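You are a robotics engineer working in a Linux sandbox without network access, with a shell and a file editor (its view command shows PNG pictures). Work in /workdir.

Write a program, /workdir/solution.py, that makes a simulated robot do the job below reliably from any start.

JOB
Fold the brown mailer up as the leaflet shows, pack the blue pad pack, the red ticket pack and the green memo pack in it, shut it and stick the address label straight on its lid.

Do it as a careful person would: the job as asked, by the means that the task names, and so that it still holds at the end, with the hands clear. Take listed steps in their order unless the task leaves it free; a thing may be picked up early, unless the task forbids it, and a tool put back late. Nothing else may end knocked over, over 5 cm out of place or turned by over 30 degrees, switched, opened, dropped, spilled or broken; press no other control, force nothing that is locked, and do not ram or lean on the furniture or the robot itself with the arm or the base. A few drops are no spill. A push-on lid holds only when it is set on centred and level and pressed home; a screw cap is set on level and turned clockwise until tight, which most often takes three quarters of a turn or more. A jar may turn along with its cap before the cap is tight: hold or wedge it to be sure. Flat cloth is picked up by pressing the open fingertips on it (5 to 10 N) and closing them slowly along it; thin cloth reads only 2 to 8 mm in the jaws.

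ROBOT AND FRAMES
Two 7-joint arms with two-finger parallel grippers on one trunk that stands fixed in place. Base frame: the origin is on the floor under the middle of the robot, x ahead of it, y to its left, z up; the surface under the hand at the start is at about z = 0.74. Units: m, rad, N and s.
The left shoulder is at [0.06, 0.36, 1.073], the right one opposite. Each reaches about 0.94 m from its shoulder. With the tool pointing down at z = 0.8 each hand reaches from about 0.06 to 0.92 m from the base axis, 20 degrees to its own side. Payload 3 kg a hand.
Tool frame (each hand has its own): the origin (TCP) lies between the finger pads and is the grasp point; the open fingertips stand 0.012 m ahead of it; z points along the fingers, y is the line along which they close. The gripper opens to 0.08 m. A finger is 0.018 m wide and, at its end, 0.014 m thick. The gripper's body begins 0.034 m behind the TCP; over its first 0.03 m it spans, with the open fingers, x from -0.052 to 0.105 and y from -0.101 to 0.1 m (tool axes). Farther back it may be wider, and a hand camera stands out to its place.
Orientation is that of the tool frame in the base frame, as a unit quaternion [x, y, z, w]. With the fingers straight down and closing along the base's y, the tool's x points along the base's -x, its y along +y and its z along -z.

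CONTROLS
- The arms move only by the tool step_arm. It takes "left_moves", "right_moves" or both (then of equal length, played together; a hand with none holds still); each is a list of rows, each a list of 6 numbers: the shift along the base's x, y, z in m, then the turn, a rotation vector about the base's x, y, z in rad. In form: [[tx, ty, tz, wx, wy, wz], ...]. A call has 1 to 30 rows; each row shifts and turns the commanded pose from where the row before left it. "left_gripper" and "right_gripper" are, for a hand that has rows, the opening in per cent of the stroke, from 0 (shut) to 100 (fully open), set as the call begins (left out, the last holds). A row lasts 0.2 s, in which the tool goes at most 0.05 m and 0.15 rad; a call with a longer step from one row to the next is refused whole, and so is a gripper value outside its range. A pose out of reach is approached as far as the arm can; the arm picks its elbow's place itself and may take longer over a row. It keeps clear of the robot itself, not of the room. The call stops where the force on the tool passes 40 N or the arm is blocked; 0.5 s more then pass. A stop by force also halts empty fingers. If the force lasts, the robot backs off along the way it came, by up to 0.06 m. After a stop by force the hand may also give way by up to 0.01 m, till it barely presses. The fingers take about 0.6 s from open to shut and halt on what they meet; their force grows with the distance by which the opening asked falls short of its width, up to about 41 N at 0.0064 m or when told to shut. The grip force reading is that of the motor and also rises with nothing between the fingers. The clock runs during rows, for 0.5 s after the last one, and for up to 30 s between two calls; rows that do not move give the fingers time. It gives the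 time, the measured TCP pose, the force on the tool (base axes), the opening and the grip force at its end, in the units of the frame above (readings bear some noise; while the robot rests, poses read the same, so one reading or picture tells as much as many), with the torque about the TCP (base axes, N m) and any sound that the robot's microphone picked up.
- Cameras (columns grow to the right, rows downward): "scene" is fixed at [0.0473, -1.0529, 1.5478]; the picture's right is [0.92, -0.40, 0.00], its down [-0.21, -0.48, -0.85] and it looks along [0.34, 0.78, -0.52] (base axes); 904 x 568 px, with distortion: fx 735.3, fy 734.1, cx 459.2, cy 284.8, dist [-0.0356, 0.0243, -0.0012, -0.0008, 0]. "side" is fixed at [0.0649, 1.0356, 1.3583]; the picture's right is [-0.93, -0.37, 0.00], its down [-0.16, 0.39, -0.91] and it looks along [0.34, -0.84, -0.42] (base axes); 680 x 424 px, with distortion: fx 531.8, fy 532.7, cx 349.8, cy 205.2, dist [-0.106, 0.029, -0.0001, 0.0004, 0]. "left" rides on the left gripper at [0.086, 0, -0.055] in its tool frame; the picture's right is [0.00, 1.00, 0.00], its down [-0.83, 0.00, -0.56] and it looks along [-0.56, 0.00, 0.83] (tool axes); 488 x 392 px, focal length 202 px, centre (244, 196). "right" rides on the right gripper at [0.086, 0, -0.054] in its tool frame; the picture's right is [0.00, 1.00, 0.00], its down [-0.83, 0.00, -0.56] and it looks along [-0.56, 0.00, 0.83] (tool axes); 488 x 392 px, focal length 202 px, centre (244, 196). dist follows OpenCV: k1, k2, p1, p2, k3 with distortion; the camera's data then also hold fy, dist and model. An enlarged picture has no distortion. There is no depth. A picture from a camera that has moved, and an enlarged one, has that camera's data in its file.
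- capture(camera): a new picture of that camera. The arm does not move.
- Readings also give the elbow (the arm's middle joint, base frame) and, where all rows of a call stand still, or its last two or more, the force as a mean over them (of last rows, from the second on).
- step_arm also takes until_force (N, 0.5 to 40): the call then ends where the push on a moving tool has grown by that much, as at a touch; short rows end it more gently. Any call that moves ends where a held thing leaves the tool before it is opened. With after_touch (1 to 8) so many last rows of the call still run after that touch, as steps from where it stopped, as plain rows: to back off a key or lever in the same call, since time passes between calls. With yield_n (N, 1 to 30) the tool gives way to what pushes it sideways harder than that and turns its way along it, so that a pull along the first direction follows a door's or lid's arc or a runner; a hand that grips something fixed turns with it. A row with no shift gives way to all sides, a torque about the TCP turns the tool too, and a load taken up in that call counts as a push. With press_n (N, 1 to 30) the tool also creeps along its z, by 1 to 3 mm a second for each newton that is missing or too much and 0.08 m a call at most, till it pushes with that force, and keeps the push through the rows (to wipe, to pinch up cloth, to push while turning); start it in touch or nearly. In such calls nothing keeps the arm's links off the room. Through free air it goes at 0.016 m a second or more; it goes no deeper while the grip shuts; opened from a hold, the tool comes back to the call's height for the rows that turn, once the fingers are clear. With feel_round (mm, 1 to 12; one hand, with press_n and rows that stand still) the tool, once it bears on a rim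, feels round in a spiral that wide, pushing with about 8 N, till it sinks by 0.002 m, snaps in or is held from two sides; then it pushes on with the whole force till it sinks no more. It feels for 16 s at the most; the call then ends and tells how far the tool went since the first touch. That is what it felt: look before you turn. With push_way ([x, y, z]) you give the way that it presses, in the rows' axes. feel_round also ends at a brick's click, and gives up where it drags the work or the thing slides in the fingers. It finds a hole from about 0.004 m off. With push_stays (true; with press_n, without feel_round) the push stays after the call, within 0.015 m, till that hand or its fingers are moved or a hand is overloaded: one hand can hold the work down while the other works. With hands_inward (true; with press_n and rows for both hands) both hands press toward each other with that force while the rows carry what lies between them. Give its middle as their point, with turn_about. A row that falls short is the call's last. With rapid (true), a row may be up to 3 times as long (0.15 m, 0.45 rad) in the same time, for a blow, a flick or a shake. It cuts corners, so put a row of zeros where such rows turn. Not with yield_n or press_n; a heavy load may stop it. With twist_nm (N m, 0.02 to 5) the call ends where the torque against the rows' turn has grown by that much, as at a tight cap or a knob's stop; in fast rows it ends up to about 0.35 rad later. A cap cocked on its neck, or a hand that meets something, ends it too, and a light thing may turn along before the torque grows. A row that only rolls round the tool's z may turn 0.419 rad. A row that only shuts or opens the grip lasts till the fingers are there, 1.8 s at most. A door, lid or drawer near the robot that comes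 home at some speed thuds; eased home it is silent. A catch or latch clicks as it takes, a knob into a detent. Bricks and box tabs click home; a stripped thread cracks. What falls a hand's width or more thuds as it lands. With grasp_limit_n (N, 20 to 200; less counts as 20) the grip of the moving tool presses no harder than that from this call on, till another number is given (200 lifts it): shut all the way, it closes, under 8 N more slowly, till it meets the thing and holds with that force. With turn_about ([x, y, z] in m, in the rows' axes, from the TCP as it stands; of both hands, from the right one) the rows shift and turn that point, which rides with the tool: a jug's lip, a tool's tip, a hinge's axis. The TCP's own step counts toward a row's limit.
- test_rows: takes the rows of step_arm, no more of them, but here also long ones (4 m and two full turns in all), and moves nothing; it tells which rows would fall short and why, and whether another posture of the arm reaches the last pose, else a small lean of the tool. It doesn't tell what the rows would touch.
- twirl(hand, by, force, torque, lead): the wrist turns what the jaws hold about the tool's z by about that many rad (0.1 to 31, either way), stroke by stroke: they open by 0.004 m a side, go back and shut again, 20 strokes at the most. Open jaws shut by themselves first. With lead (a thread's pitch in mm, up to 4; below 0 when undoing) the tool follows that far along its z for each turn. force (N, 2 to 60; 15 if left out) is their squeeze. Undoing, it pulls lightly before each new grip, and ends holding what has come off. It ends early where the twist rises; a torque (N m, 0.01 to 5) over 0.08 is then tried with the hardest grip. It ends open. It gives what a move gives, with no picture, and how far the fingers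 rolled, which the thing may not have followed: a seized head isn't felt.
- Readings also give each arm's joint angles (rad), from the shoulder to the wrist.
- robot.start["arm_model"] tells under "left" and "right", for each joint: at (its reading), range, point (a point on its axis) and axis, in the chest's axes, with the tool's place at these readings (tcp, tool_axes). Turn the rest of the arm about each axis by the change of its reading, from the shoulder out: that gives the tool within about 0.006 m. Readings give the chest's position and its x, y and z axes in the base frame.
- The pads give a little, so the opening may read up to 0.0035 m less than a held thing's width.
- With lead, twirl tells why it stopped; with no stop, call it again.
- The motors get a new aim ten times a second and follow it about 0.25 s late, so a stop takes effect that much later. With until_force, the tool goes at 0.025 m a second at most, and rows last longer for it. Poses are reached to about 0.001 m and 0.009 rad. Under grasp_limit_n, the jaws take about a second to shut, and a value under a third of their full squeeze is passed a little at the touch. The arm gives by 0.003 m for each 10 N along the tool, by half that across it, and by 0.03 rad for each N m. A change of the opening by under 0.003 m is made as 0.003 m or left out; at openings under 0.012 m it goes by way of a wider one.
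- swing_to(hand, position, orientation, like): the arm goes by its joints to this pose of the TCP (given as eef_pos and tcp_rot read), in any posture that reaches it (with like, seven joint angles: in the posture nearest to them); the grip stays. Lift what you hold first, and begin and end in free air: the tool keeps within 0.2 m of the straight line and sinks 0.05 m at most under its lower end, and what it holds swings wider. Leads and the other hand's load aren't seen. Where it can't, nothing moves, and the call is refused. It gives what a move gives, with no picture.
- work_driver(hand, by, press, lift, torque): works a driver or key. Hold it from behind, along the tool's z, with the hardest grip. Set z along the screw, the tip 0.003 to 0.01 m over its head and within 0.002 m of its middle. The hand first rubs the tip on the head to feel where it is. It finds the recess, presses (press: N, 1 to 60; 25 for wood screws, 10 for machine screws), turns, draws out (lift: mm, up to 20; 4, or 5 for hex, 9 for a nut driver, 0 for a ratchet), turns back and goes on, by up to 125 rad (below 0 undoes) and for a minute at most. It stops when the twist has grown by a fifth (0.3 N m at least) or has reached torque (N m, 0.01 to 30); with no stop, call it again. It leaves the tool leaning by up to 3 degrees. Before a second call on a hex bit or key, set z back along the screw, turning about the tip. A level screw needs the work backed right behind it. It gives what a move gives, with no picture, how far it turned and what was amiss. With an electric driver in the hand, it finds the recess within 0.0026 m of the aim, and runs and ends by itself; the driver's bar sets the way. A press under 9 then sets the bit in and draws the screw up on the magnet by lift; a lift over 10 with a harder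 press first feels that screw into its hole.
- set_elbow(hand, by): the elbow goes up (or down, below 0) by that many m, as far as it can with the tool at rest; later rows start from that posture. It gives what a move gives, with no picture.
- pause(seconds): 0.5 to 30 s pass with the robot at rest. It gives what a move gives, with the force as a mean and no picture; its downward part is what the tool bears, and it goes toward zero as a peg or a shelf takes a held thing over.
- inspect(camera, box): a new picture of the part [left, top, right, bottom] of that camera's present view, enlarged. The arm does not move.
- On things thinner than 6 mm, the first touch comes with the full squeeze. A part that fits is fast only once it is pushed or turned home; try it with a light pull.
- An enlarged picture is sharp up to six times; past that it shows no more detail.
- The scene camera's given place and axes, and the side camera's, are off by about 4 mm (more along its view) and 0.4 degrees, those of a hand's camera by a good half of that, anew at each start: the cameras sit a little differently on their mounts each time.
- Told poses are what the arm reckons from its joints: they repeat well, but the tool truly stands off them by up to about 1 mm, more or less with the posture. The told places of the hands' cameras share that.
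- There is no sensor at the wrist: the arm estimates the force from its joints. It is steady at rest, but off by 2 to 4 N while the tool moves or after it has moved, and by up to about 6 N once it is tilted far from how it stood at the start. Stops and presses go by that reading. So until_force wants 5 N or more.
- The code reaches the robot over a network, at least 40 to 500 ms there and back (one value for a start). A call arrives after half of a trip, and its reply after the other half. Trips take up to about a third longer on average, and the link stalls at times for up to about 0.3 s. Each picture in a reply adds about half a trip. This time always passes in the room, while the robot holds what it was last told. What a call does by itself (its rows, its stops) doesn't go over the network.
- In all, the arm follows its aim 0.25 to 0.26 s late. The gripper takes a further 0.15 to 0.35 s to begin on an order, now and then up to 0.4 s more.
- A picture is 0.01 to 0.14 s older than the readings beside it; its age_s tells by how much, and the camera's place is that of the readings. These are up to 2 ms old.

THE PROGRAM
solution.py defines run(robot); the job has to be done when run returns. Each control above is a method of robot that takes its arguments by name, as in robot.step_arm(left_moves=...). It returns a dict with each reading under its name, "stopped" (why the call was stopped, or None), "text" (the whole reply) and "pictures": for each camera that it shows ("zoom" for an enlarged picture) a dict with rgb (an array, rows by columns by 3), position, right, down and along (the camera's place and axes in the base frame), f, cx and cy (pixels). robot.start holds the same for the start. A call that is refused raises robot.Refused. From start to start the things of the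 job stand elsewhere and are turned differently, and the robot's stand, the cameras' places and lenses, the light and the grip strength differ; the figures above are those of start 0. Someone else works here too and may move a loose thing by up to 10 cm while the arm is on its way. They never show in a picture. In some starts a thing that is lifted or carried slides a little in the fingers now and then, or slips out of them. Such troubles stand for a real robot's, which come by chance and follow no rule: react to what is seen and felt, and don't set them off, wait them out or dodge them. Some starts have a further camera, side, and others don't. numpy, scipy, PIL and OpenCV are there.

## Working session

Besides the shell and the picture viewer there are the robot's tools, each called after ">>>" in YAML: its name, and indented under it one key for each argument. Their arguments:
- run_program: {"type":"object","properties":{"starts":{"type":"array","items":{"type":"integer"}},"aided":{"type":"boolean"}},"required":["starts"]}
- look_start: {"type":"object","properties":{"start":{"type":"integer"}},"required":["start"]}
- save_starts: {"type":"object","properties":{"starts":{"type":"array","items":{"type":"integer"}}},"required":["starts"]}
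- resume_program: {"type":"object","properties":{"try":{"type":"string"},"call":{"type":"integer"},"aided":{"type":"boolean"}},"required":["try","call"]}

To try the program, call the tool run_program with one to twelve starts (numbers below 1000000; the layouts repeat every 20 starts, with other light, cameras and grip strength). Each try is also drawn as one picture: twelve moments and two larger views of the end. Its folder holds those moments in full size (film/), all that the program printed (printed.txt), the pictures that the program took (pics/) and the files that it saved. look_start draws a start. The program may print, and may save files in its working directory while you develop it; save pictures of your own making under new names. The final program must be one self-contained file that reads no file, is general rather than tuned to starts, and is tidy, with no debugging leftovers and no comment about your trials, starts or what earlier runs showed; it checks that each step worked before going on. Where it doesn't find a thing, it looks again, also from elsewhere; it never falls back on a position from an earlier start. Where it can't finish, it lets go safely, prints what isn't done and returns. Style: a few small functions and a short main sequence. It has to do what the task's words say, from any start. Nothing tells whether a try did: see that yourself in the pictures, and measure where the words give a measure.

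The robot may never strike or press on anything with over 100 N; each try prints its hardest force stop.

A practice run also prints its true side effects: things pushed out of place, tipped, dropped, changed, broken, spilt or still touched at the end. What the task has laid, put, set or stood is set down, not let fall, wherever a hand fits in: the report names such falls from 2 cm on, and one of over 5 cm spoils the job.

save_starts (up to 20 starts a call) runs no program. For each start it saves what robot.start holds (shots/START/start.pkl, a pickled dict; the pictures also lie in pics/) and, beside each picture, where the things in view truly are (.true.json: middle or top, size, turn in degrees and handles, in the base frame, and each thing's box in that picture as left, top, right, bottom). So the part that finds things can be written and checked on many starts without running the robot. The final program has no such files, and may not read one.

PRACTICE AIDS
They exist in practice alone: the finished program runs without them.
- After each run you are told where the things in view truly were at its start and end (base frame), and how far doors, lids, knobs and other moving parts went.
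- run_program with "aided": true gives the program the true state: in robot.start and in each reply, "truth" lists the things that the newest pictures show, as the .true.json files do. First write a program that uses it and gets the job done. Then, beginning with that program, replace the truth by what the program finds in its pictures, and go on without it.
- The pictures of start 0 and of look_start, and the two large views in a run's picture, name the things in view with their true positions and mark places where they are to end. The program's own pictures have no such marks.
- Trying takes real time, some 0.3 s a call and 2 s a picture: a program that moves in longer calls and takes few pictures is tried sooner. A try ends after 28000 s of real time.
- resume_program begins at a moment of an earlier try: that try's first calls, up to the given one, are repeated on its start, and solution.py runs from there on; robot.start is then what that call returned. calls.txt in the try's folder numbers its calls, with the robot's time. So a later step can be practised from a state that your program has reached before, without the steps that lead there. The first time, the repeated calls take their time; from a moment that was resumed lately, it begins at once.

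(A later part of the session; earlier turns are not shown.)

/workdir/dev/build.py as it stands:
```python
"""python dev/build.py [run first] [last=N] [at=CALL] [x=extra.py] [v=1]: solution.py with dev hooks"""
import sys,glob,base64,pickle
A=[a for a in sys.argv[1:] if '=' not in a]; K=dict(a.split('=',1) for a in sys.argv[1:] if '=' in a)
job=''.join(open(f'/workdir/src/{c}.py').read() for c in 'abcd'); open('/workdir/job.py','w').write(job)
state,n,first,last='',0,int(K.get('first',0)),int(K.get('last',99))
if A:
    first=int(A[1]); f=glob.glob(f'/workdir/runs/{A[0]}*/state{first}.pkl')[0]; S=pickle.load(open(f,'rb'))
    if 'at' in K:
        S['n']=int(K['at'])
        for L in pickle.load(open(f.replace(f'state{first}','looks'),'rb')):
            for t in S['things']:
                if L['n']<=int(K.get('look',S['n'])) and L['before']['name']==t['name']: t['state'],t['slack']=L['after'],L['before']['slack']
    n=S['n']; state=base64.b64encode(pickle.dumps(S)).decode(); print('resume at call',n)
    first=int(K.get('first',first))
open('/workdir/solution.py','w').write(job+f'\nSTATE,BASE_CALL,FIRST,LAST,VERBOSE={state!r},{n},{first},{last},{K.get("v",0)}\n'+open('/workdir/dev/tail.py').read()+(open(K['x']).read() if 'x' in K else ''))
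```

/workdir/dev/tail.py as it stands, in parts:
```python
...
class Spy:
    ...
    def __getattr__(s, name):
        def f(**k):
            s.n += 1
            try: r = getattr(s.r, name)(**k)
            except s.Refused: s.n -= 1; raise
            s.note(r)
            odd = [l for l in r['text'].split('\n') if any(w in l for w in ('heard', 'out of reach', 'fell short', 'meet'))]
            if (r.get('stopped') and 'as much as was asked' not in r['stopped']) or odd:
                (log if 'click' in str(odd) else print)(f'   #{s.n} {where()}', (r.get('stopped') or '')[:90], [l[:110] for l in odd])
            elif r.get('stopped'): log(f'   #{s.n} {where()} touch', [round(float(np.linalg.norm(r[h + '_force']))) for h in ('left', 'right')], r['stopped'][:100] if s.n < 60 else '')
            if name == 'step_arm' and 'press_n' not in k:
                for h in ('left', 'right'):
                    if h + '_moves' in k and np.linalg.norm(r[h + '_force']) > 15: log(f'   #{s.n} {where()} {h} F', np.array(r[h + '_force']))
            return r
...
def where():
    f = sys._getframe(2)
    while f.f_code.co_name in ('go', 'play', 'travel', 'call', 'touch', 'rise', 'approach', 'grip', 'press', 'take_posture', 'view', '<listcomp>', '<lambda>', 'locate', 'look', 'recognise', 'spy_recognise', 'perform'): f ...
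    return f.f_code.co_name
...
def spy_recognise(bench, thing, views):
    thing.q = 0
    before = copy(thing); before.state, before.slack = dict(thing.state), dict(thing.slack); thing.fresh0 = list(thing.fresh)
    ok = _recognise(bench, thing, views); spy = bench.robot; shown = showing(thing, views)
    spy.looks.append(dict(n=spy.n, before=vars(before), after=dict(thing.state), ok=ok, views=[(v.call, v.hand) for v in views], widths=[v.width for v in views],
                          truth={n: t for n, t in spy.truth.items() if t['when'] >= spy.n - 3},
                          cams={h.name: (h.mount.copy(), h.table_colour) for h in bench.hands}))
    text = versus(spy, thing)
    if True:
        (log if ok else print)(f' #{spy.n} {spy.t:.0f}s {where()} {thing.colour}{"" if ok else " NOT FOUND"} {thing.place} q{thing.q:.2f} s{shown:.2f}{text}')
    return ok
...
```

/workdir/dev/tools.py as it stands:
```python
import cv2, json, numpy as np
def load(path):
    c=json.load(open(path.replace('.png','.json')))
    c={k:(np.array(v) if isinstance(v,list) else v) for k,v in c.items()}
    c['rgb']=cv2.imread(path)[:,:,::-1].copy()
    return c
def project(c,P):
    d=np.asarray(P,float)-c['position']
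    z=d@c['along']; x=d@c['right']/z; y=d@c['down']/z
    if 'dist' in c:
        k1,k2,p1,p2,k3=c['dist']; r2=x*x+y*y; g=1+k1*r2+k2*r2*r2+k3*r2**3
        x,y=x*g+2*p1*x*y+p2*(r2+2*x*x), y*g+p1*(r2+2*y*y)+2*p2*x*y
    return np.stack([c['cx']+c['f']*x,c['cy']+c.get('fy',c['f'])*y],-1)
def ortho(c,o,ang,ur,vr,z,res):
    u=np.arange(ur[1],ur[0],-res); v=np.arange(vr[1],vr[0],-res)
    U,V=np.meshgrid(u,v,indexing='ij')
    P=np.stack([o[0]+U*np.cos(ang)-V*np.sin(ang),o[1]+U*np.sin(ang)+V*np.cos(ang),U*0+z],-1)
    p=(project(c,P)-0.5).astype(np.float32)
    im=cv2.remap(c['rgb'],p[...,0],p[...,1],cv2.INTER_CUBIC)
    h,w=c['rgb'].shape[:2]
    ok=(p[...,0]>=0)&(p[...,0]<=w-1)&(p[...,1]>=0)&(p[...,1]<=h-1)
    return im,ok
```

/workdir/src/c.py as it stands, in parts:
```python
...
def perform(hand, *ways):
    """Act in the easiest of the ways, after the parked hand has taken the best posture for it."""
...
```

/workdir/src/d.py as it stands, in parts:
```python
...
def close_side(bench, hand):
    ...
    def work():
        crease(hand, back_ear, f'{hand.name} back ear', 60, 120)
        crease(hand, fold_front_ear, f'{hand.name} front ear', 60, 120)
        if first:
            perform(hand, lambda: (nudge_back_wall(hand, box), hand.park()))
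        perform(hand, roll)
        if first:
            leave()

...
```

View /workdir/runs/096_start103/film.png

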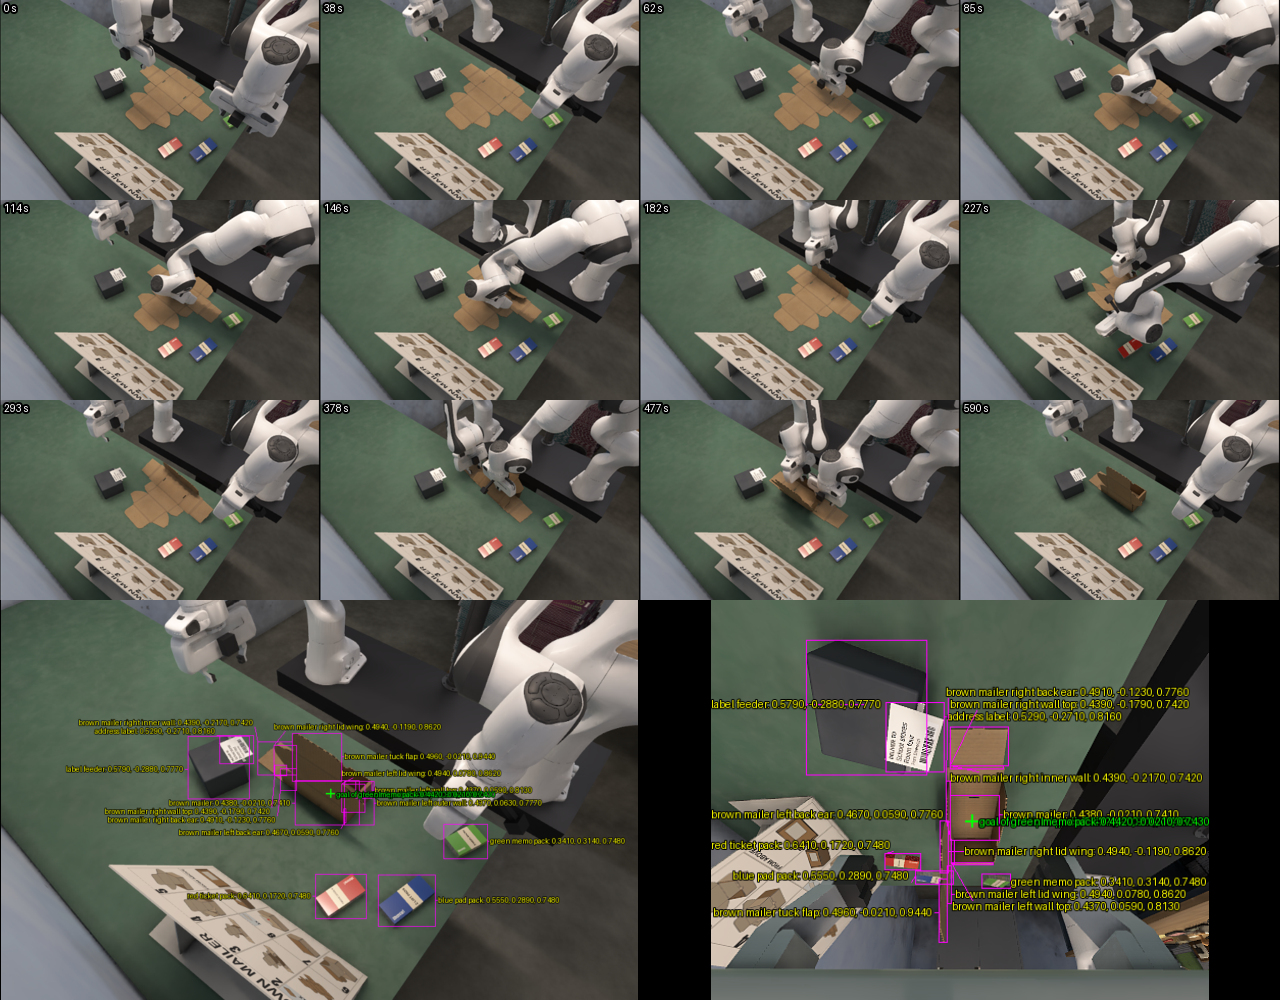

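```bash
cd /workdir && export OMP_NUM_THREADS=1 OPENBLAS_NUM_THREADS=1 && python - <<'E'
import sys; sys.path.insert(0,'dev'); from sub import sub
sub('d','''        if first:
            perform(hand, lambda: (nudge_back_wall''','''        if first and box.state[outer] < 25:
            perform(hand, lambda: (nudge_back_wall''')
s=open('dev/tail.py').read()
s=s.replace("(log if ok else print)(f' #","(log if ok or where() in ('locate_all', 'put_in') else print)(f' #")
s=s.replace("(log if 'click' in str(odd) else print)","(log if 'click' in str(odd) or where() == 'squeeze_side' else print)")
open('dev/tail.py','w').write(s)
E
python dev/build.py && python -c "import solution" && cd dev && timeout 500 python dryall.py "[3]" | tail -15
```

```text
== 3 t=1119 bawa(402,4,-8) SV11:r play lesi(438,-20,0) GAP8:l play risi(498,136,-8) riwi(522,-8,15) MAST215
```

>>> run_program:
  starts: [108,109,110,111,112,113,114,115,116,117,118,119]

```text
start 108: the program ran to its end; ended at 1260 s after 567 calls; force stops 1, the hardest at 44 N; side effects: none; picture: runs/097_start108/film.png
truly, at the start (base frame, m): brown mailer middle [0.367, -0.053, 0.741], turned -106.0 degrees; blue pad pack middle [0.519, 0.225, 0.748], turned -174.0 degrees; brown mailer inside top [0.371, -0.055, 0.743], turned -106.0 degrees; red ticket pack middle [0.56, 0.128, 0.748], turned -166.0 degrees; green memo pack middle [0.378, 0.264, 0.748], turned 37.0 degrees; address label middle [0.484, -0.309, 0.816], turned -92.0 degrees; label feeder middle [0.537, -0.311, 0.777], turned -92.0 degrees; brown mailer right lid wing middle [0.505, -0.195, 0.741], turned to 0.0 degrees (shut 90.0, open 0.0); brown mailer right back ear middle [0.421, -0.176, 0.741], turned to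 0.0 degrees (shut 90.0, open 0.0); brown mailer tuck flap middle [0.612, -0.124, 0.741], turned to -0.0 degrees (shut 90.0, open 0.0); brown mailer lid middle [0.533, -0.101, 0.741], turned to -0.0 degrees (shut 90.0, open 0.0); brown mailer back wall middle [0.451, -0.078, 0.741], turned to -0.0 degrees (shut 90.0, open 0.0); brown mailer left inner wall middle [0.422, 0.135, 0.741], turned to -0.0 degrees (shut 90.0, open 0.0); brown mailer right wall top middle [0.324, -0.205, 0.741], turned to -0.0 degrees (shut 90.0, open 0.0); brown mailer right outer wall middle [0.335, -0.168, 0.741], turned to -0.0 degrees (shut 90.0, open 0.0); brown mailer right inner wall middle [0.313, -0.242, 0.741], turned to -0.0 degrees (shut 90.0, open 0.0)
truly, at the end (base frame, m): brown mailer middle [0.503, -0.002, 0.741], turned -98.0 degrees; blue pad pack middle [0.504, -0.001, 0.751], turned -96.0 degrees; brown mailer inside top [0.507, -0.003, 0.743], turned -98.0 degrees; red ticket pack middle [0.505, 0.0, 0.767], turned -97.0 degrees; green memo pack middle [0.505, 0.0, 0.783], turned 84.0 degrees; address label middle [0.506, -0.024, 0.812], turned -99.0 degrees; label feeder middle [0.537, -0.31, 0.777], turned -92.0 degrees; brown mailer right wall top middle [0.492, -0.082, 0.812], turned to 91.2 degrees (shut 90.0, open 0.0); brown mailer left wall top middle [0.514, 0.077, 0.813], turned to 88.9 degrees (shut 90.0, open 0.0); brown mailer right outer wall middle [0.492, -0.085, 0.777], turned to 89.6 degrees (shut 90.0, open 0.0); brown mailer left front ear middle [0.485, 0.081, 0.776], turned to 89.5 degrees (shut 90.0, open 0.0); brown mailer right lid wing middle [0.496, -0.073, 0.784], turned to 91.5 degrees (shut 90.0, open 0.0); brown mailer right inner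 wall middle [0.493, -0.078, 0.778], turned to 88.3 degrees (shut 90.0, open 0.0); brown mailer right back ear middle [0.52, -0.085, 0.775], turned to 89.8 degrees (shut 90.0, open 0.0); brown mailer left outer wall middle [0.515, 0.08, 0.777], turned to 89.6 degrees (shut 90.0, open 0.0); brown mailer right front ear middle [0.464, -0.078, 0.776], turned to 89.5 degrees (shut 90.0, open 0.0)
truly, parts that move: brown mailer right lid wing turns from 90 (shut) to 0 (open) degrees: 0 at the start, -12.9 to 165.2 on the way, 91.5 at the end; brown mailer right back ear turns from 90 (shut) to 0 (open) degrees: 0 at the start, -21.4 to 167 on the way, 89.8 at the end; brown mailer tuck flap turns from 90 (shut) to 0 (open) degrees: -0 at the start, -0 to 116 on the way, 88.1 at the end; brown mailer lid turns from 90 (shut) to 0 (open) degrees: -0 at the start, -102.5 to 91.5 on the way, 91.5 at the end; brown mailer back wall turns from 90 (shut) to 0 (open) degrees: -0 at the start, -0 to 145.6 on the way, 91 at the end; brown mailer left inner wall turns from 90 (shut) to 0 (open) degrees: -0 at the start, -0 to 110 on the way, 90.5 at the end; brown mailer right wall top turns from 90 (shut) to 0 (open) degrees: -0 at the start, -0.6 to 99.2 on the way, 91.2 at the end; brown mailer right outer wall turns from 90 (shut) to 0 (open) degrees: -0 at the start, -0 to 90.4 on the way, 89.6 at the end
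END #567 1259s cpu 79

start 109: the program ran to its end; ended at 1246 s after 553 calls; force stops 0; side effects: none; picture: runs/097_start109/film.png
truly, at the start (base frame, m): brown mailer middle [0.481, 0.087, 0.741], turned -123.0 degrees; blue pad pack middle [0.679, 0.351, 0.748], turned 148.0 degrees; brown mailer inside top [0.484, 0.085, 0.743], turned -123.0 degrees; red ticket pack middle [0.697, 0.238, 0.748], turned 9.0 degrees; green memo pack middle [0.413, 0.321, 0.748], turned 123.0 degrees; address label middle [0.647, -0.211, 0.816], turned -119.0 degrees; brown mailer right lid wing middle [0.572, -0.088, 0.741], turned to 0.0 degrees (shut 90.0, open 0.0); brown mailer right back ear middle [0.497, -0.045, 0.741], turned to 0.0 degrees (shut 90.0, open 0.0); brown mailer lid middle [0.626, -0.006, 0.741], turned to -0.0 degrees (shut 90.0, open 0.0); label feeder middle [0.694, -0.237, 0.777], turned -119.0 degrees; brown mailer back wall middle [0.554, 0.04, 0.741], turned to -0.0 degrees (shut 90.0, open 0.0); brown mailer tuck flap middle [0.694, -0.051, 0.741], turned to -0.0 degrees (shut 90.0, open 0.0); brown mailer right outer wall middle [0.416, -0.013, 0.741], turned to -0.0 degrees (shut 90.0, open 0.0); brown mailer left inner wall middle [0.587, 0.252, 0.741], turned to -0.0 degrees (shut 90.0, open 0.0); brown mailer right wall top middle [0.395, -0.045, 0.741], turned to -0.0 degrees (shut 90.0, open 0.0); brown mailer right inner wall middle [0.375, -0.077, 0.741], turned to -0.0 degrees (shut 90.0, open 0.0)
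truly, at the end (base frame, m): brown mailer middle [0.499, -0.025, 0.741], turned -91.0 degrees; blue pad pack middle [0.5, -0.023, 0.751], turned -90.0 degrees; brown mailer inside top [0.503, -0.025, 0.743], turned -91.0 degrees; red ticket pack middle [0.499, -0.024, 0.767], turned 89.0 degrees; green memo pack middle [0.499, -0.023, 0.783], turned 89.0 degrees; address label middle [0.502, -0.045, 0.812], turned -92.0 degrees; brown mailer right wall top middle [0.498, -0.105, 0.813], turned to 89.2 degrees (shut 90.0, open 0.0); brown mailer left wall top middle [0.5, 0.056, 0.813], turned to 87.4 degrees (shut 90.0, open 0.0); brown mailer right outer wall middle [0.498, -0.108, 0.777], turned to 89.6 degrees (shut 90.0, open 0.0); brown mailer left outer wall middle [0.5, 0.059, 0.777], turned to 89.6 degrees (shut 90.0, open 0.0); brown mailer right front ear middle [0.469, -0.104, 0.776], turned to 89.8 degrees (shut 90.0, open 0.0); brown mailer left front ear middle [0.471, 0.056, 0.776], turned to 89.5 degrees (shut 90.0, open 0.0); brown mailer right lid wing middle [0.5, -0.097, 0.784], turned to 90.0 degrees (shut 90.0, open 0.0); brown mailer left lid wing middle [0.503, 0.048, 0.784], turned to 89.2 degrees (shut 90.0, open 0.0); brown mailer right inner wall middle [0.498, -0.101, 0.778], turned to 90.3 degrees (shut 90.0, open 0.0); brown mailer left inner wall middle [0.5, 0.052, 0.778], turned to 92.0 degrees (shut 90.0, open 0.0)
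truly, parts that move: brown mailer right lid wing turns from 90 (shut) to 0 (open) degrees: 0 at the start, -12.9 to 162.5 on the way, 90 at the end; brown mailer right back ear turns from 90 (shut) to 0 (open) degrees: 0 at the start, -24.7 to 165.8 on the way, 90 at the end; brown mailer lid turns from 90 (shut) to 0 (open) degrees: -0 at the start, -102.3 to 91.5 on the way, 91.5 at the end; brown mailer back wall turns from 90 (shut) to 0 (open) degrees: -0 at the start, -0 to 146.8 on the way, 91.1 at the end; brown mailer tuck flap turns from 90 (shut) to 0 (open) degrees: -0 at the start, -0 to 114.2 on the way, 88.1 at the end; brown mailer right outer wall turns from 90 (shut) to 0 (open) degrees: -0 at the start, -0 to 90.4 on the way, 89.6 at the end; brown mailer left inner wall turns from 90 (shut) to 0 (open) degrees: -0 at the start, -0 to 111.2 on the way, 92 at the end; brown mailer right wall top turns from 90 (shut) to 0 (open) degrees: -0 at the start, -0.4 to 98.7 on the way, 89.2 at the end
END #553 1245s cpu 85

start 110: the program ran to its end; ended at 1178 s after 524 calls; force stops 0; side effects: none; picture: runs/097_start110/film.png
truly, at the start (base frame, m): brown mailer middle [0.527, -0.009, 0.741], turned -105.0 degrees; blue pad pack middle [0.729, 0.251, 0.748], turned 151.0 degrees; brown mailer inside top [0.531, -0.01, 0.743], turned -105.0 degrees; red ticket pack middle [0.733, 0.136, 0.748], turned 30.0 degrees; green memo pack middle [0.49, 0.24, 0.748], turned 83.0 degrees; address label middle [0.643, -0.295, 0.816], turned -89.0 degrees; label feeder middle [0.696, -0.293, 0.777], turned -89.0 degrees; brown mailer right back ear middle [0.583, -0.13, 0.741], turned to 0.0 degrees (shut 90.0, open 0.0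); brown mailer right lid wing middle [0.667, -0.148, 0.741], turned to 0.0 degrees (shut 90.0, open 0.0); brown mailer left inner wall middle [0.577, 0.181, 0.741], turned to -0.0 degrees (shut 90.0, open 0.0); brown mailer right wall top middle [0.486, -0.161, 0.741], turned to -0.0 degrees (shut 90.0, open 0.0); brown mailer right inner wall middle [0.476, -0.198, 0.741], turned to -0.0 degrees (shut 90.0, open 0.0); brown mailer right outer wall middle [0.496, -0.124, 0.741], turned to -0.0 degrees (shut 90.0, open 0.0); brown mailer left wall top middle [0.567, 0.144, 0.741], turned to -0.0 degrees (shut 90.0, open 0.0); brown mailer lid middle [0.693, -0.053, 0.741], turned to -0.0 degrees (shut 90.0, open 0.0); brown mailer back wall middle [0.611, -0.031, 0.741], turned to -0.0 degrees (shut 90.0, open 0.0)
truly, at the end (base frame, m): brown mailer middle [0.502, -0.002, 0.741], turned -92.0 degrees; blue pad pack middle [0.503, -0.005, 0.751], turned -92.0 degrees; brown mailer inside top [0.506, -0.002, 0.743], turned -92.0 degrees; red ticket pack middle [0.503, -0.005, 0.767], turned 88.0 degrees; green memo pack middle [0.502, 0.0, 0.783], turned 88.0 degrees; address label middle [0.499, -0.021, 0.812], turned -91.0 degrees; brown mailer left wall top middle [0.504, 0.079, 0.813], turned to 85.7 degrees (shut 90.0, open 0.0); brown mailer right wall top middle [0.5, -0.082, 0.813], turned to 88.7 degrees (shut 90.0, open 0.0); brown mailer left outer wall middle [0.504, 0.082, 0.777], turned to 89.6 degrees (shut 90.0, open 0.0); brown mailer right outer wall middle [0.5, -0.085, 0.777], turned to 89.6 degrees (shut 90.0, open 0.0); brown mailer left front ear middle [0.475, 0.079, 0.776], turned to 89.5 degrees (shut 90.0, open 0.0); brown mailer right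 front ear middle [0.471, -0.081, 0.776], turned to 89.5 degrees (shut 90.0, open 0.0); brown mailer left lid wing middle [0.506, 0.071, 0.784], turned to 89.2 degrees (shut 90.0, open 0.0); brown mailer right lid wing middle [0.502, -0.074, 0.784], turned to 89.3 degrees (shut 90.0, open 0.0); brown mailer left inner wall middle [0.504, 0.075, 0.778], turned to 93.7 degrees (shut 90.0, open 0.0); brown mailer right inner wall middle [0.5, -0.078, 0.778], turned to 90.8 degrees (shut 90.0, open 0.0)
truly, parts that move: brown mailer right back ear turns from 90 (shut) to 0 (open) degrees: 0 at the start, -21.2 to 168.7 on the way, 90 at the end; brown mailer right lid wing turns from 90 (shut) to 0 (open) degrees: 0 at the start, -12.8 to 161.5 on the way, 89.3 at the end; brown mailer left inner wall turns from 90 (shut) to 0 (open) degrees: -0 at the start, -0 to 110.4 on the way, 93.7 at the end; brown mailer right wall top turns from 90 (shut) to 0 (open) degrees: -0 at the start, -0.4 to 98.2 on the way, 88.7 at the end; brown mailer right inner wall turns from 90 (shut) to 0 (open) degrees: -0 at the start, -0 to 110.9 on the way, 90.8 at the end; brown mailer right outer wall turns from 90 (shut) to 0 (open) degrees: -0 at the start, -0 to 90.4 on the way, 89.6 at the end; brown mailer left wall top turns from 90 (shut) to 0 (open) degrees: -0 at the start, -0 to 91.7 on the way, 85.7 at the end; brown mailer lid turns from 90 (shut) to 0 (open) degrees: -0 at the start, -101.7 to 91.5 on the way, 91.5 at the end
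END #524 1178s cpu 76

start 111: the program ran to its end; ended at 1425 s after 550 calls; force stops 0; side effects: none; picture: runs/097_start111/film.png
truly, at the start (base frame, m): brown mailer middle [0.502, -0.029, 0.741], turned -108.0 degrees; blue pad pack middle [0.632, 0.302, 0.748], turned 29.0 degrees; brown mailer inside top [0.505, -0.031, 0.743], turned -108.0 degrees; red ticket pack middle [0.747, 0.2, 0.748], turned -98.0 degrees; green memo pack middle [0.419, 0.25, 0.748], turned -121.0 degrees; address label middle [0.695, -0.257, 0.816], turned -76.0 degrees; brown mailer right back ear middle [0.55, -0.154, 0.741], turned to 0.0 degrees (shut 90.0, open 0.0); brown mailer right lid wing middle [0.634, -0.177, 0.741], turned to 0.0 degrees (shut 90.0, open 0.0); brown mailer back wall middle [0.584, -0.057, 0.741], turned to -0.0 degrees (shut 90.0, open 0.0); brown mailer lid middle [0.665, -0.084, 0.741], turned to -0.0 degrees (shut 90.0, open 0.0); brown mailer right outer wall middle [0.464, -0.142, 0.741], turned to -0.0 degrees (shut 90.0, open 0.0); brown mailer right wall top middle [0.452, -0.179, 0.741], turned to -0.0 degrees (shut 90.0, open 0.0); brown mailer right inner wall middle [0.44, -0.215, 0.741], turned to -0.0 degrees (shut 90.0, open 0.0); label feeder middle [0.747, -0.245, 0.777], turned -76.0 degrees; brown mailer tuck flap middle [0.743, -0.109, 0.741], turned to -0.0 degrees (shut 90.0, open 0.0); brown mailer left inner wall middle [0.563, 0.156, 0.741], turned to -0.0 degrees (shut 90.0, open 0.0)
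truly, at the end (base frame, m): brown mailer middle [0.502, 0.002, 0.741], turned -91.0 degrees; blue pad pack middle [0.503, 0.002, 0.751], turned 89.0 degrees; brown mailer inside top [0.506, 0.002, 0.743], turned -91.0 degrees; red ticket pack middle [0.502, 0.006, 0.767], turned 89.0 degrees; green memo pack middle [0.502, 0.008, 0.783], turned -91.0 degrees; address label middle [0.504, -0.016, 0.812], turned -91.0 degrees; brown mailer right wall top middle [0.501, -0.078, 0.813], turned to 89.3 degrees (shut 90.0, open 0.0); brown mailer left wall top middle [0.503, 0.083, 0.813], turned to 88.4 degrees (shut 90.0, open 0.0); brown mailer right outer wall middle [0.501, -0.081, 0.777], turned to 89.6 degrees (shut 90.0, open 0.0); brown mailer left outer wall middle [0.503, 0.086, 0.777], turned to 89.6 degrees (shut 90.0, open 0.0); brown mailer right front ear middle [0.472, -0.077, 0.776], turned to 89.6 degrees (shut 90.0, open 0.0); brown mailer left front ear middle [0.474, 0.083, 0.776], turned to 89.5 degrees (shut 90.0, open 0.0); brown mailer right lid wing middle [0.503, -0.068, 0.784], turned to 92.6 degrees (shut 90.0, open 0.0); brown mailer right inner wall middle [0.501, -0.074, 0.778], turned to 90.1 degrees (shut 90.0, open 0.0); brown mailer left lid wing middle [0.506, 0.074, 0.784], turned to 91.4 degrees (shut 90.0, open 0.0); brown mailer left inner wall middle [0.503, 0.079, 0.778], turned to 91.0 degrees (shut 90.0, open 0.0)
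truly, parts that move: brown mailer right back ear turns from 90 (shut) to 0 (open) degrees: 0 at the start, -21.7 to 169.9 on the way, 90 at the end; brown mailer right lid wing turns from 90 (shut) to 0 (open) degrees: 0 at the start, -12.8 to 165 on the way, 92.6 at the end; brown mailer back wall turns from 90 (shut) to 0 (open) degrees: -0 at the start, -0 to 145.7 on the way, 91.1 at the end; brown mailer lid turns from 90 (shut) to 0 (open) degrees: -0 at the start, -102 to 91.5 on the way, 91.5 at the end; brown mailer right outer wall turns from 90 (shut) to 0 (open) degrees: -0 at the start, -0 to 90.3 on the way, 89.6 at the end; brown mailer right wall top turns from 90 (shut) to 0 (open) degrees: -0 at the start, -0.5 to 99.1 on the way, 89.3 at the end; brown mailer right inner wall turns from 90 (shut) to 0 (open) degrees: -0 at the start, -0 to 111.2 on the way, 90.1 at the end; brown mailer tuck flap turns from 90 (shut) to 0 (open) degrees: -0 at the start, -0 to 114.3 on the way, 88.1 at the end
 #12 25s survey red NOT FOUND [0. 0. 0.] q0.45 s0.00
END #550 1423s cpu 79

start 112: the program ran to its end; ended at 1241 s after 537 calls; force stops 0; side effects: none; picture: runs/097_start112/film.png
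truly, at the start (base frame, m): brown mailer middle [0.448, -0.084, 0.741], turned -76.0 degrees; blue pad pack middle [0.603, 0.255, 0.748], turned 27.0 degrees; brown mailer inside top [0.451, -0.083, 0.743], turned -76.0 degrees; red ticket pack middle [0.622, 0.119, 0.748], turned -177.0 degrees; green memo pack middle [0.425, 0.245, 0.748], turned 101.0 degrees; address label middle [0.662, -0.277, 0.816], turned -118.0 degrees; label feeder middle [0.709, -0.302, 0.777], turned -118.0 degrees; brown mailer right inner wall middle [0.495, -0.274, 0.741], turned to -0.0 degrees (shut 90.0, open 0.0); brown mailer right back ear middle [0.555, -0.163, 0.741], turned to 0.0 degrees (shut 90.0, open 0.0); brown mailer right wall top middle [0.485, -0.237, 0.741], turned to -0.0 degrees (shut 90.0, open 0.0); brown mailer right lid wing middle [0.638, -0.138, 0.741], turned to 0.0 degrees (shut 90.0, open 0.0); brown mailer right outer wall middle [0.476, -0.2, 0.741], turned to -0.0 degrees (shut 90.0, open 0.0); brown mailer left lid wing middle [0.591, 0.052, 0.741], turned to 0.0 degrees (shut 90.0, open 0.0); brown mailer left back ear middle [0.506, 0.036, 0.741], turned to 0.0 degrees (shut 90.0, open 0.0); brown mailer left inner wall middle [0.401, 0.106, 0.741], turned to -0.0 degrees (shut 90.0, open 0.0); brown mailer back wall middle [0.532, -0.063, 0.741], turned to -0.0 degrees (shut 90.0, open 0.0)
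truly, at the end (base frame, m): brown mailer middle [0.502, 0.004, 0.741], turned -91.0 degrees; blue pad pack middle [0.502, 0.004, 0.751], turned 89.0 degrees; brown mailer inside top [0.506, 0.004, 0.743], turned -91.0 degrees; red ticket pack middle [0.502, 0.004, 0.767], turned -91.0 degrees; green memo pack middle [0.502, 0.008, 0.783], turned -91.0 degrees; address label middle [0.503, -0.014, 0.812], turned -91.0 degrees; brown mailer right wall top middle [0.501, -0.076, 0.813], turned to 89.9 degrees (shut 90.0, open 0.0); brown mailer left wall top middle [0.502, 0.084, 0.813], turned to 88.6 degrees (shut 90.0, open 0.0); brown mailer right outer wall middle [0.501, -0.079, 0.777], turned to 89.6 degrees (shut 90.0, open 0.0); brown mailer left outer wall middle [0.502, 0.088, 0.777], turned to 89.6 degrees (shut 90.0, open 0.0); brown mailer right front ear middle [0.472, -0.076, 0.776], turned to 89.5 degrees (shut 90.0, open 0.0); brown mailer left front ear middle [0.473, 0.085, 0.776], turned to 89.5 degrees (shut 90.0, open 0.0); brown mailer right lid wing middle [0.503, -0.067, 0.784], turned to 90.8 degrees (shut 90.0, open 0.0); brown mailer right inner wall middle [0.501, -0.072, 0.778], turned to 89.5 degrees (shut 90.0, open 0.0); brown mailer left lid wing middle [0.505, 0.075, 0.784], turned to 92.1 degrees (shut 90.0, open 0.0); brown mailer left inner wall middle [0.502, 0.081, 0.778], turned to 90.8 degrees (shut 90.0, open 0.0)
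truly, parts that move: brown mailer right inner wall turns from 90 (shut) to 0 (open) degrees: -0 at the start, -0 to 119 on the way, 89.5 at the end; brown mailer right back ear turns from 90 (shut) to 0 (open) degrees: 0 at the start, -18.8 to 167.4 on the way, 90 at the end; brown mailer right wall top turns from 90 (shut) to 0 (open) degrees: -0 at the start, -0.4 to 99.1 on the way, 89.9 at the end; brown mailer right lid wing turns from 90 (shut) to 0 (open) degrees: 0 at the start, -12.5 to 163.8 on the way, 90.8 at the end; brown mailer right outer wall turns from 90 (shut) to 0 (open) degrees: -0 at the start, -0 to 90.3 on the way, 89.6 at the end; brown mailer left lid wing turns from 90 (shut) to 0 (open) degrees: 0 at the start, -1.4 to 165.8 on the way, 92.1 at the end; brown mailer left back ear turns from 90 (shut) to 0 (open) degrees: 0 at the start, -18.8 to 152.5 on the way, 89.5 at the end; brown mailer left inner wall turns from 90 (shut) to 0 (open) degrees: -0 at the start, -0 to 110.3 on the way, 90.8 at the end
 #40 90s make_room red NOT FOUND [530. 310.   0.] q1.00 s0.83
END #537 1240s cpu 76

start 113: the program ran to its end; ended at 1266 s after 551 calls; force stops 0; side effects: none; picture: runs/097_start113/film.png
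truly, at the start (base frame, m): brown mailer middle [0.482, -0.123, 0.741], turned -90.0 degrees; blue pad pack middle [0.568, 0.219, 0.748], turned 45.0 degrees; brown mailer inside top [0.486, -0.123, 0.743], turned -90.0 degrees; red ticket pack middle [0.665, 0.099, 0.748], turned -166.0 degrees; green memo pack middle [0.38, 0.184, 0.748], turned 84.0 degrees; address label middle [0.566, -0.334, 0.816], turned -83.0 degrees; label feeder middle [0.619, -0.328, 0.777], turned -83.0 degrees; brown mailer right back ear middle [0.567, -0.226, 0.741], turned to 0.0 degrees (shut 90.0, open 0.0); brown mailer right lid wing middle [0.653, -0.222, 0.741], turned to 0.0 degrees (shut 90.0, open 0.0); brown mailer right inner wall middle [0.481, -0.319, 0.741], turned to -0.0 degrees (shut 90.0, open 0.0); brown mailer right wall top middle [0.481, -0.281, 0.741], turned to -0.0 degrees (shut 90.0, open 0.0); brown mailer right outer wall middle [0.482, -0.242, 0.741], turned to -0.0 degrees (shut 90.0, open 0.0); brown mailer back wall middle [0.569, -0.123, 0.741], turned to -0.0 degrees (shut 90.0, open 0.0); brown mailer lid middle [0.655, -0.124, 0.741], turned to -0.0 degrees (shut 90.0, open 0.0); brown mailer right front ear middle [0.396, -0.225, 0.741], turned to -0.0 degrees (shut 90.0, open 0.0); brown mailer left inner wall middle [0.483, 0.073, 0.741], turned to -0.0 degrees (shut 90.0, open 0.0)
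truly, at the end (base frame, m): brown mailer middle [0.502, 0.002, 0.741], turned -90.0 degrees; blue pad pack middle [0.502, 0.003, 0.751], turned 92.0 degrees; brown mailer inside top [0.506, 0.002, 0.743], turned -90.0 degrees; red ticket pack middle [0.502, 0.002, 0.767], turned -89.0 degrees; green memo pack middle [0.501, 0.007, 0.783], turned 89.0 degrees; address label middle [0.503, -0.016, 0.812], turned -88.0 degrees; label feeder middle [0.619, -0.328, 0.777], turned -84.0 degrees; brown mailer right wall top middle [0.502, -0.078, 0.812], turned to 90.6 degrees (shut 90.0, open 0.0); brown mailer left wall top middle [0.501, 0.082, 0.813], turned to 88.7 degrees (shut 90.0, open 0.0); brown mailer right outer wall middle [0.502, -0.082, 0.777], turned to 89.6 degrees (shut 90.0, open 0.0); brown mailer right front ear middle [0.473, -0.079, 0.776], turned to 89.5 degrees (shut 90.0, open 0.0); brown mailer left outer wall middle [0.501, 0.085, 0.777], turned to 89.6 degrees (shut 90.0, open 0.0); brown mailer right lid wing middle [0.505, -0.07, 0.784], turned to 91.5 degrees (shut 90.0, open 0.0); brown mailer left front ear middle [0.472, 0.082, 0.776], turned to 89.5 degrees (shut 90.0, open 0.0); brown mailer right inner wall middle [0.502, -0.075, 0.778], turned to 88.8 degrees (shut 90.0, open 0.0); brown mailer left lid wing middle [0.503, 0.074, 0.784], turned to 89.2 degrees (shut 90.0, open 0.0)
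truly, parts that move: brown mailer right back ear turns from 90 (shut) to 0 (open) degrees: 0 at the start, -21.9 to 166.6 on the way, 89.7 at the end; brown mailer right lid wing turns from 90 (shut) to 0 (open) degrees: 0 at the start, -12.6 to 165.1 on the way, 91.5 at the end; brown mailer right inner wall turns from 90 (shut) to 0 (open) degrees: -0 at the start, -0 to 119 on the way, 88.8 at the end; brown mailer right wall top turns from 90 (shut) to 0 (open) degrees: -0 at the start, -0.4 to 98.7 on the way, 90.6 at the end; brown mailer right outer wall turns from 90 (shut) to 0 (open) degrees: -0 at the start, -0 to 90.3 on the way, 89.6 at the end; brown mailer back wall turns from 90 (shut) to 0 (open) degrees: -0 at the start, -0 to 145.8 on the way, 91.1 at the end; brown mailer lid turns from 90 (shut) to 0 (open) degrees: -0 at the start, -103.6 to 91.5 on the way, 91.5 at the end; brown mailer right front ear turns from 90 (shut) to 0 (open) degrees: -0 at the start, -13.1 to 152.9 on the way, 89.5 at the end
END #551 1265s cpu 78

start 114: the program ran to its end; ended at 1215 s after 539 calls; force stops 0; side effects: none; picture: runs/097_start114/film.png
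truly, at the start (base frame, m): brown mailer middle [0.396, 0.057, 0.741], turned -75.0 degrees; blue pad pack middle [0.641, 0.353, 0.748], turned 23.0 degrees; brown mailer inside top [0.4, 0.058, 0.743], turned -75.0 degrees; red ticket pack middle [0.596, 0.252, 0.748], turned 165.0 degrees; green memo pack middle [0.391, 0.344, 0.748], turned 71.0 degrees; address label middle [0.574, -0.165, 0.816], turned -111.0 degrees; brown mailer right outer wall middle [0.427, -0.058, 0.741], turned to -0.0 degrees (shut 90.0, open 0.0); brown mailer right wall top middle [0.437, -0.095, 0.741], turned to -0.0 degrees (shut 90.0, open 0.0); brown mailer right front ear middle [0.34, -0.064, 0.741], turned to -0.0 degrees (shut 90.0, open 0.0); brown mailer right inner wall middle [0.447, -0.132, 0.741], turned to -0.0 degrees (shut 90.0, open 0.0); brown mailer right back ear middle [0.505, -0.02, 0.741], turned to 0.0 degrees (shut 90.0, open 0.0); brown mailer front wall middle [0.313, 0.035, 0.741], turned to 0.0 degrees (shut 90.0, open 0.0); brown mailer back wall middle [0.48, 0.08, 0.741], turned to -0.0 degrees (shut 90.0, open 0.0); brown mailer right lid wing middle [0.587, 0.007, 0.741], turned to 0.0 degrees (shut 90.0, open 0.0); brown mailer left lid wing middle [0.537, 0.196, 0.741], turned to 0.0 degrees (shut 90.0, open 0.0); label feeder middle [0.623, -0.184, 0.777], turned -111.0 degrees
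truly, at the end (base frame, m): brown mailer middle [0.502, 0.027, 0.741], turned -91.0 degrees; blue pad pack middle [0.502, 0.024, 0.751], turned 89.0 degrees; brown mailer inside top [0.506, 0.027, 0.743], turned -91.0 degrees; red ticket pack middle [0.502, 0.025, 0.767], turned -92.0 degrees; green memo pack middle [0.502, 0.027, 0.783], turned 88.0 degrees; address label middle [0.502, 0.006, 0.812], turned -92.0 degrees; brown mailer right wall top middle [0.5, -0.053, 0.813], turned to 89.9 degrees (shut 90.0, open 0.0); brown mailer left wall top middle [0.504, 0.107, 0.813], turned to 88.9 degrees (shut 90.0, open 0.0); label feeder middle [0.623, -0.184, 0.777], turned -112.0 degrees; brown mailer right outer wall middle [0.5, -0.056, 0.777], turned to 89.6 degrees (shut 90.0, open 0.0); brown mailer left outer wall middle [0.504, 0.111, 0.777], turned to 89.6 degrees (shut 90.0, open 0.0); brown mailer left front ear middle [0.474, 0.108, 0.776], turned to 89.5 degrees (shut 90.0, open 0.0); brown mailer right front ear middle [0.471, -0.052, 0.776], turned to 89.6 degrees (shut 90.0, open 0.0); brown mailer right lid wing middle [0.502, -0.044, 0.784], turned to 92.2 degrees (shut 90.0, open 0.0); brown mailer left lid wing middle [0.506, 0.098, 0.784], turned to 92.2 degrees (shut 90.0, open 0.0); brown mailer right inner wall middle [0.5, -0.049, 0.778], turned to 89.5 degrees (shut 90.0, open 0.0)
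truly, parts that move: brown mailer right outer wall turns from 90 (shut) to 0 (open) degrees: -0 at the start, -0 to 90.3 on the way, 89.6 at the end; brown mailer right wall top turns from 90 (shut) to 0 (open) degrees: -0 at the start, -0.4 to 99.6 on the way, 89.9 at the end; brown mailer right front ear turns from 90 (shut) to 0 (open) degrees: -0 at the start, -11.8 to 153.8 on the way, 89.6 at the end; brown mailer right inner wall turns from 90 (shut) to 0 (open) degrees: -0 at the start, -0 to 119.6 on the way, 89.5 at the end; brown mailer right back ear turns from 90 (shut) to 0 (open) degrees: 0 at the start, -18 to 169.1 on the way, 90 at the end; brown mailer front wall turns from 90 (shut) to 0 (open) degrees: 0 at the start, 0 to 140.8 on the way, 89.3 at the end; brown mailer back wall turns from 90 (shut) to 0 (open) degrees: -0 at the start, -0 to 144.3 on the way, 91.1 at the end; brown mailer right lid wing turns from 90 (shut) to 0 (open) degrees: 0 at the start, -11.7 to 165.3 on the way, 92.2 at the end
END #539 1215s cpu 78

start 115: the program ran to its end; ended at 1362 s after 621 calls; force stops 1, the hardest at 40 N; side effects: none; picture: runs/097_start115/film.png
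truly, at the start (base frame, m): brown mailer middle [0.445, -0.061, 0.741], turned -69.0 degrees; blue pad pack middle [0.685, 0.262, 0.748], turned -55.0 degrees; brown mailer inside top [0.449, -0.059, 0.743], turned -69.0 degrees; red ticket pack middle [0.642, 0.143, 0.748], turned -6.0 degrees; green memo pack middle [0.425, 0.239, 0.748], turned 132.0 degrees; address label middle [0.626, -0.341, 0.816], turned -85.0 degrees; label feeder middle [0.679, -0.336, 0.777], turned -85.0 degrees; brown mailer right back ear middle [0.562, -0.126, 0.741], turned to 0.0 degrees (shut 90.0, open 0.0); brown mailer right lid wing middle [0.641, -0.091, 0.741], turned to 0.0 degrees (shut 90.0, open 0.0); brown mailer right inner wall middle [0.515, -0.244, 0.741], turned to -0.0 degrees (shut 90.0, open 0.0); brown mailer right wall top middle [0.502, -0.208, 0.741], turned to -0.0 degrees (shut 90.0, open 0.0); brown mailer right outer wall middle [0.488, -0.172, 0.741], turned to -0.0 degrees (shut 90.0, open 0.0); brown mailer back wall middle [0.527, -0.03, 0.741], turned to -0.0 degrees (shut 90.0, open 0.0); brown mailer lid middle [0.607, 0.001, 0.741], turned to -0.0 degrees (shut 90.0, open 0.0); brown mailer right front ear middle [0.402, -0.187, 0.741], turned to -0.0 degrees (shut 90.0, open 0.0); brown mailer left lid wing middle [0.571, 0.092, 0.741], turned to 0.0 degrees (shut 90.0, open 0.0)
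truly, at the end (base frame, m): brown mailer middle [0.502, 0.003, 0.741], turned -90.0 degrees; blue pad pack middle [0.502, 0.001, 0.751], turned -89.0 degrees; brown mailer inside top [0.506, 0.003, 0.743], turned -90.0 degrees; red ticket pack middle [0.502, 0.004, 0.767], turned 90.0 degrees; green memo pack middle [0.502, 0.007, 0.783], turned -89.0 degrees; address label middle [0.503, -0.015, 0.812], turned -90.0 degrees; brown mailer right wall top middle [0.502, -0.077, 0.812], turned to 91.9 degrees (shut 90.0, open 0.0); brown mailer left wall top middle [0.501, 0.083, 0.813], turned to 85.5 degrees (shut 90.0, open 0.0); brown mailer right outer wall middle [0.502, -0.081, 0.777], turned to 89.6 degrees (shut 90.0, open 0.0); brown mailer right front ear middle [0.473, -0.077, 0.776], turned to 89.6 degrees (shut 90.0, open 0.0); brown mailer left outer wall middle [0.501, 0.086, 0.777], turned to 89.6 degrees (shut 90.0, open 0.0); brown mailer right lid wing middle [0.505, -0.069, 0.784], turned to 89.7 degrees (shut 90.0, open 0.0); brown mailer left front ear middle [0.472, 0.083, 0.776], turned to 89.5 degrees (shut 90.0, open 0.0); brown mailer right inner wall middle [0.502, -0.074, 0.778], turned to 87.5 degrees (shut 90.0, open 0.0); brown mailer left lid wing middle [0.504, 0.074, 0.784], turned to 90.8 degrees (shut 90.0, open 0.0); brown mailer left inner wall middle [0.501, 0.079, 0.778], turned to 93.9 degrees (shut 90.0, open 0.0)
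truly, parts that move: brown mailer right back ear turns from 90 (shut) to 0 (open) degrees: 0 at the start, -21.2 to 166.5 on the way, 89.7 at the end; brown mailer right lid wing turns from 90 (shut) to 0 (open) degrees: 0 at the start, -12.7 to 162.7 on the way, 89.7 at the end; brown mailer right inner wall turns from 90 (shut) to 0 (open) degrees: -0 at the start, -0 to 116.9 on the way, 87.5 at the end; brown mailer right wall top turns from 90 (shut) to 0 (open) degrees: -0 at the start, -0.4 to 98.9 on the way, 91.9 at the end; brown mailer right outer wall turns from 90 (shut) to 0 (open) degrees: -0 at the start, -0 to 90.4 on the way, 89.6 at the end; brown mailer back wall turns from 90 (shut) to 0 (open) degrees: -0 at the start, -0 to 145.5 on the way, 91.1 at the end; brown mailer lid turns from 90 (shut) to 0 (open) degrees: -0 at the start, -102.8 to 91.5 on the way, 91.5 at the end; brown mailer right front ear turns from 90 (shut) to 0 (open) degrees: -0 at the start, -11.7 to 155.5 on the way, 89.6 at the end
close the left side: the left side wall did not lock
close the left side: the left side wall did not lock
END #621 1361s cpu 82

start 116: the program ran to its end; ended at 1153 s after 530 calls; force stops 0; side effects: none; picture: runs/097_start116/film.png
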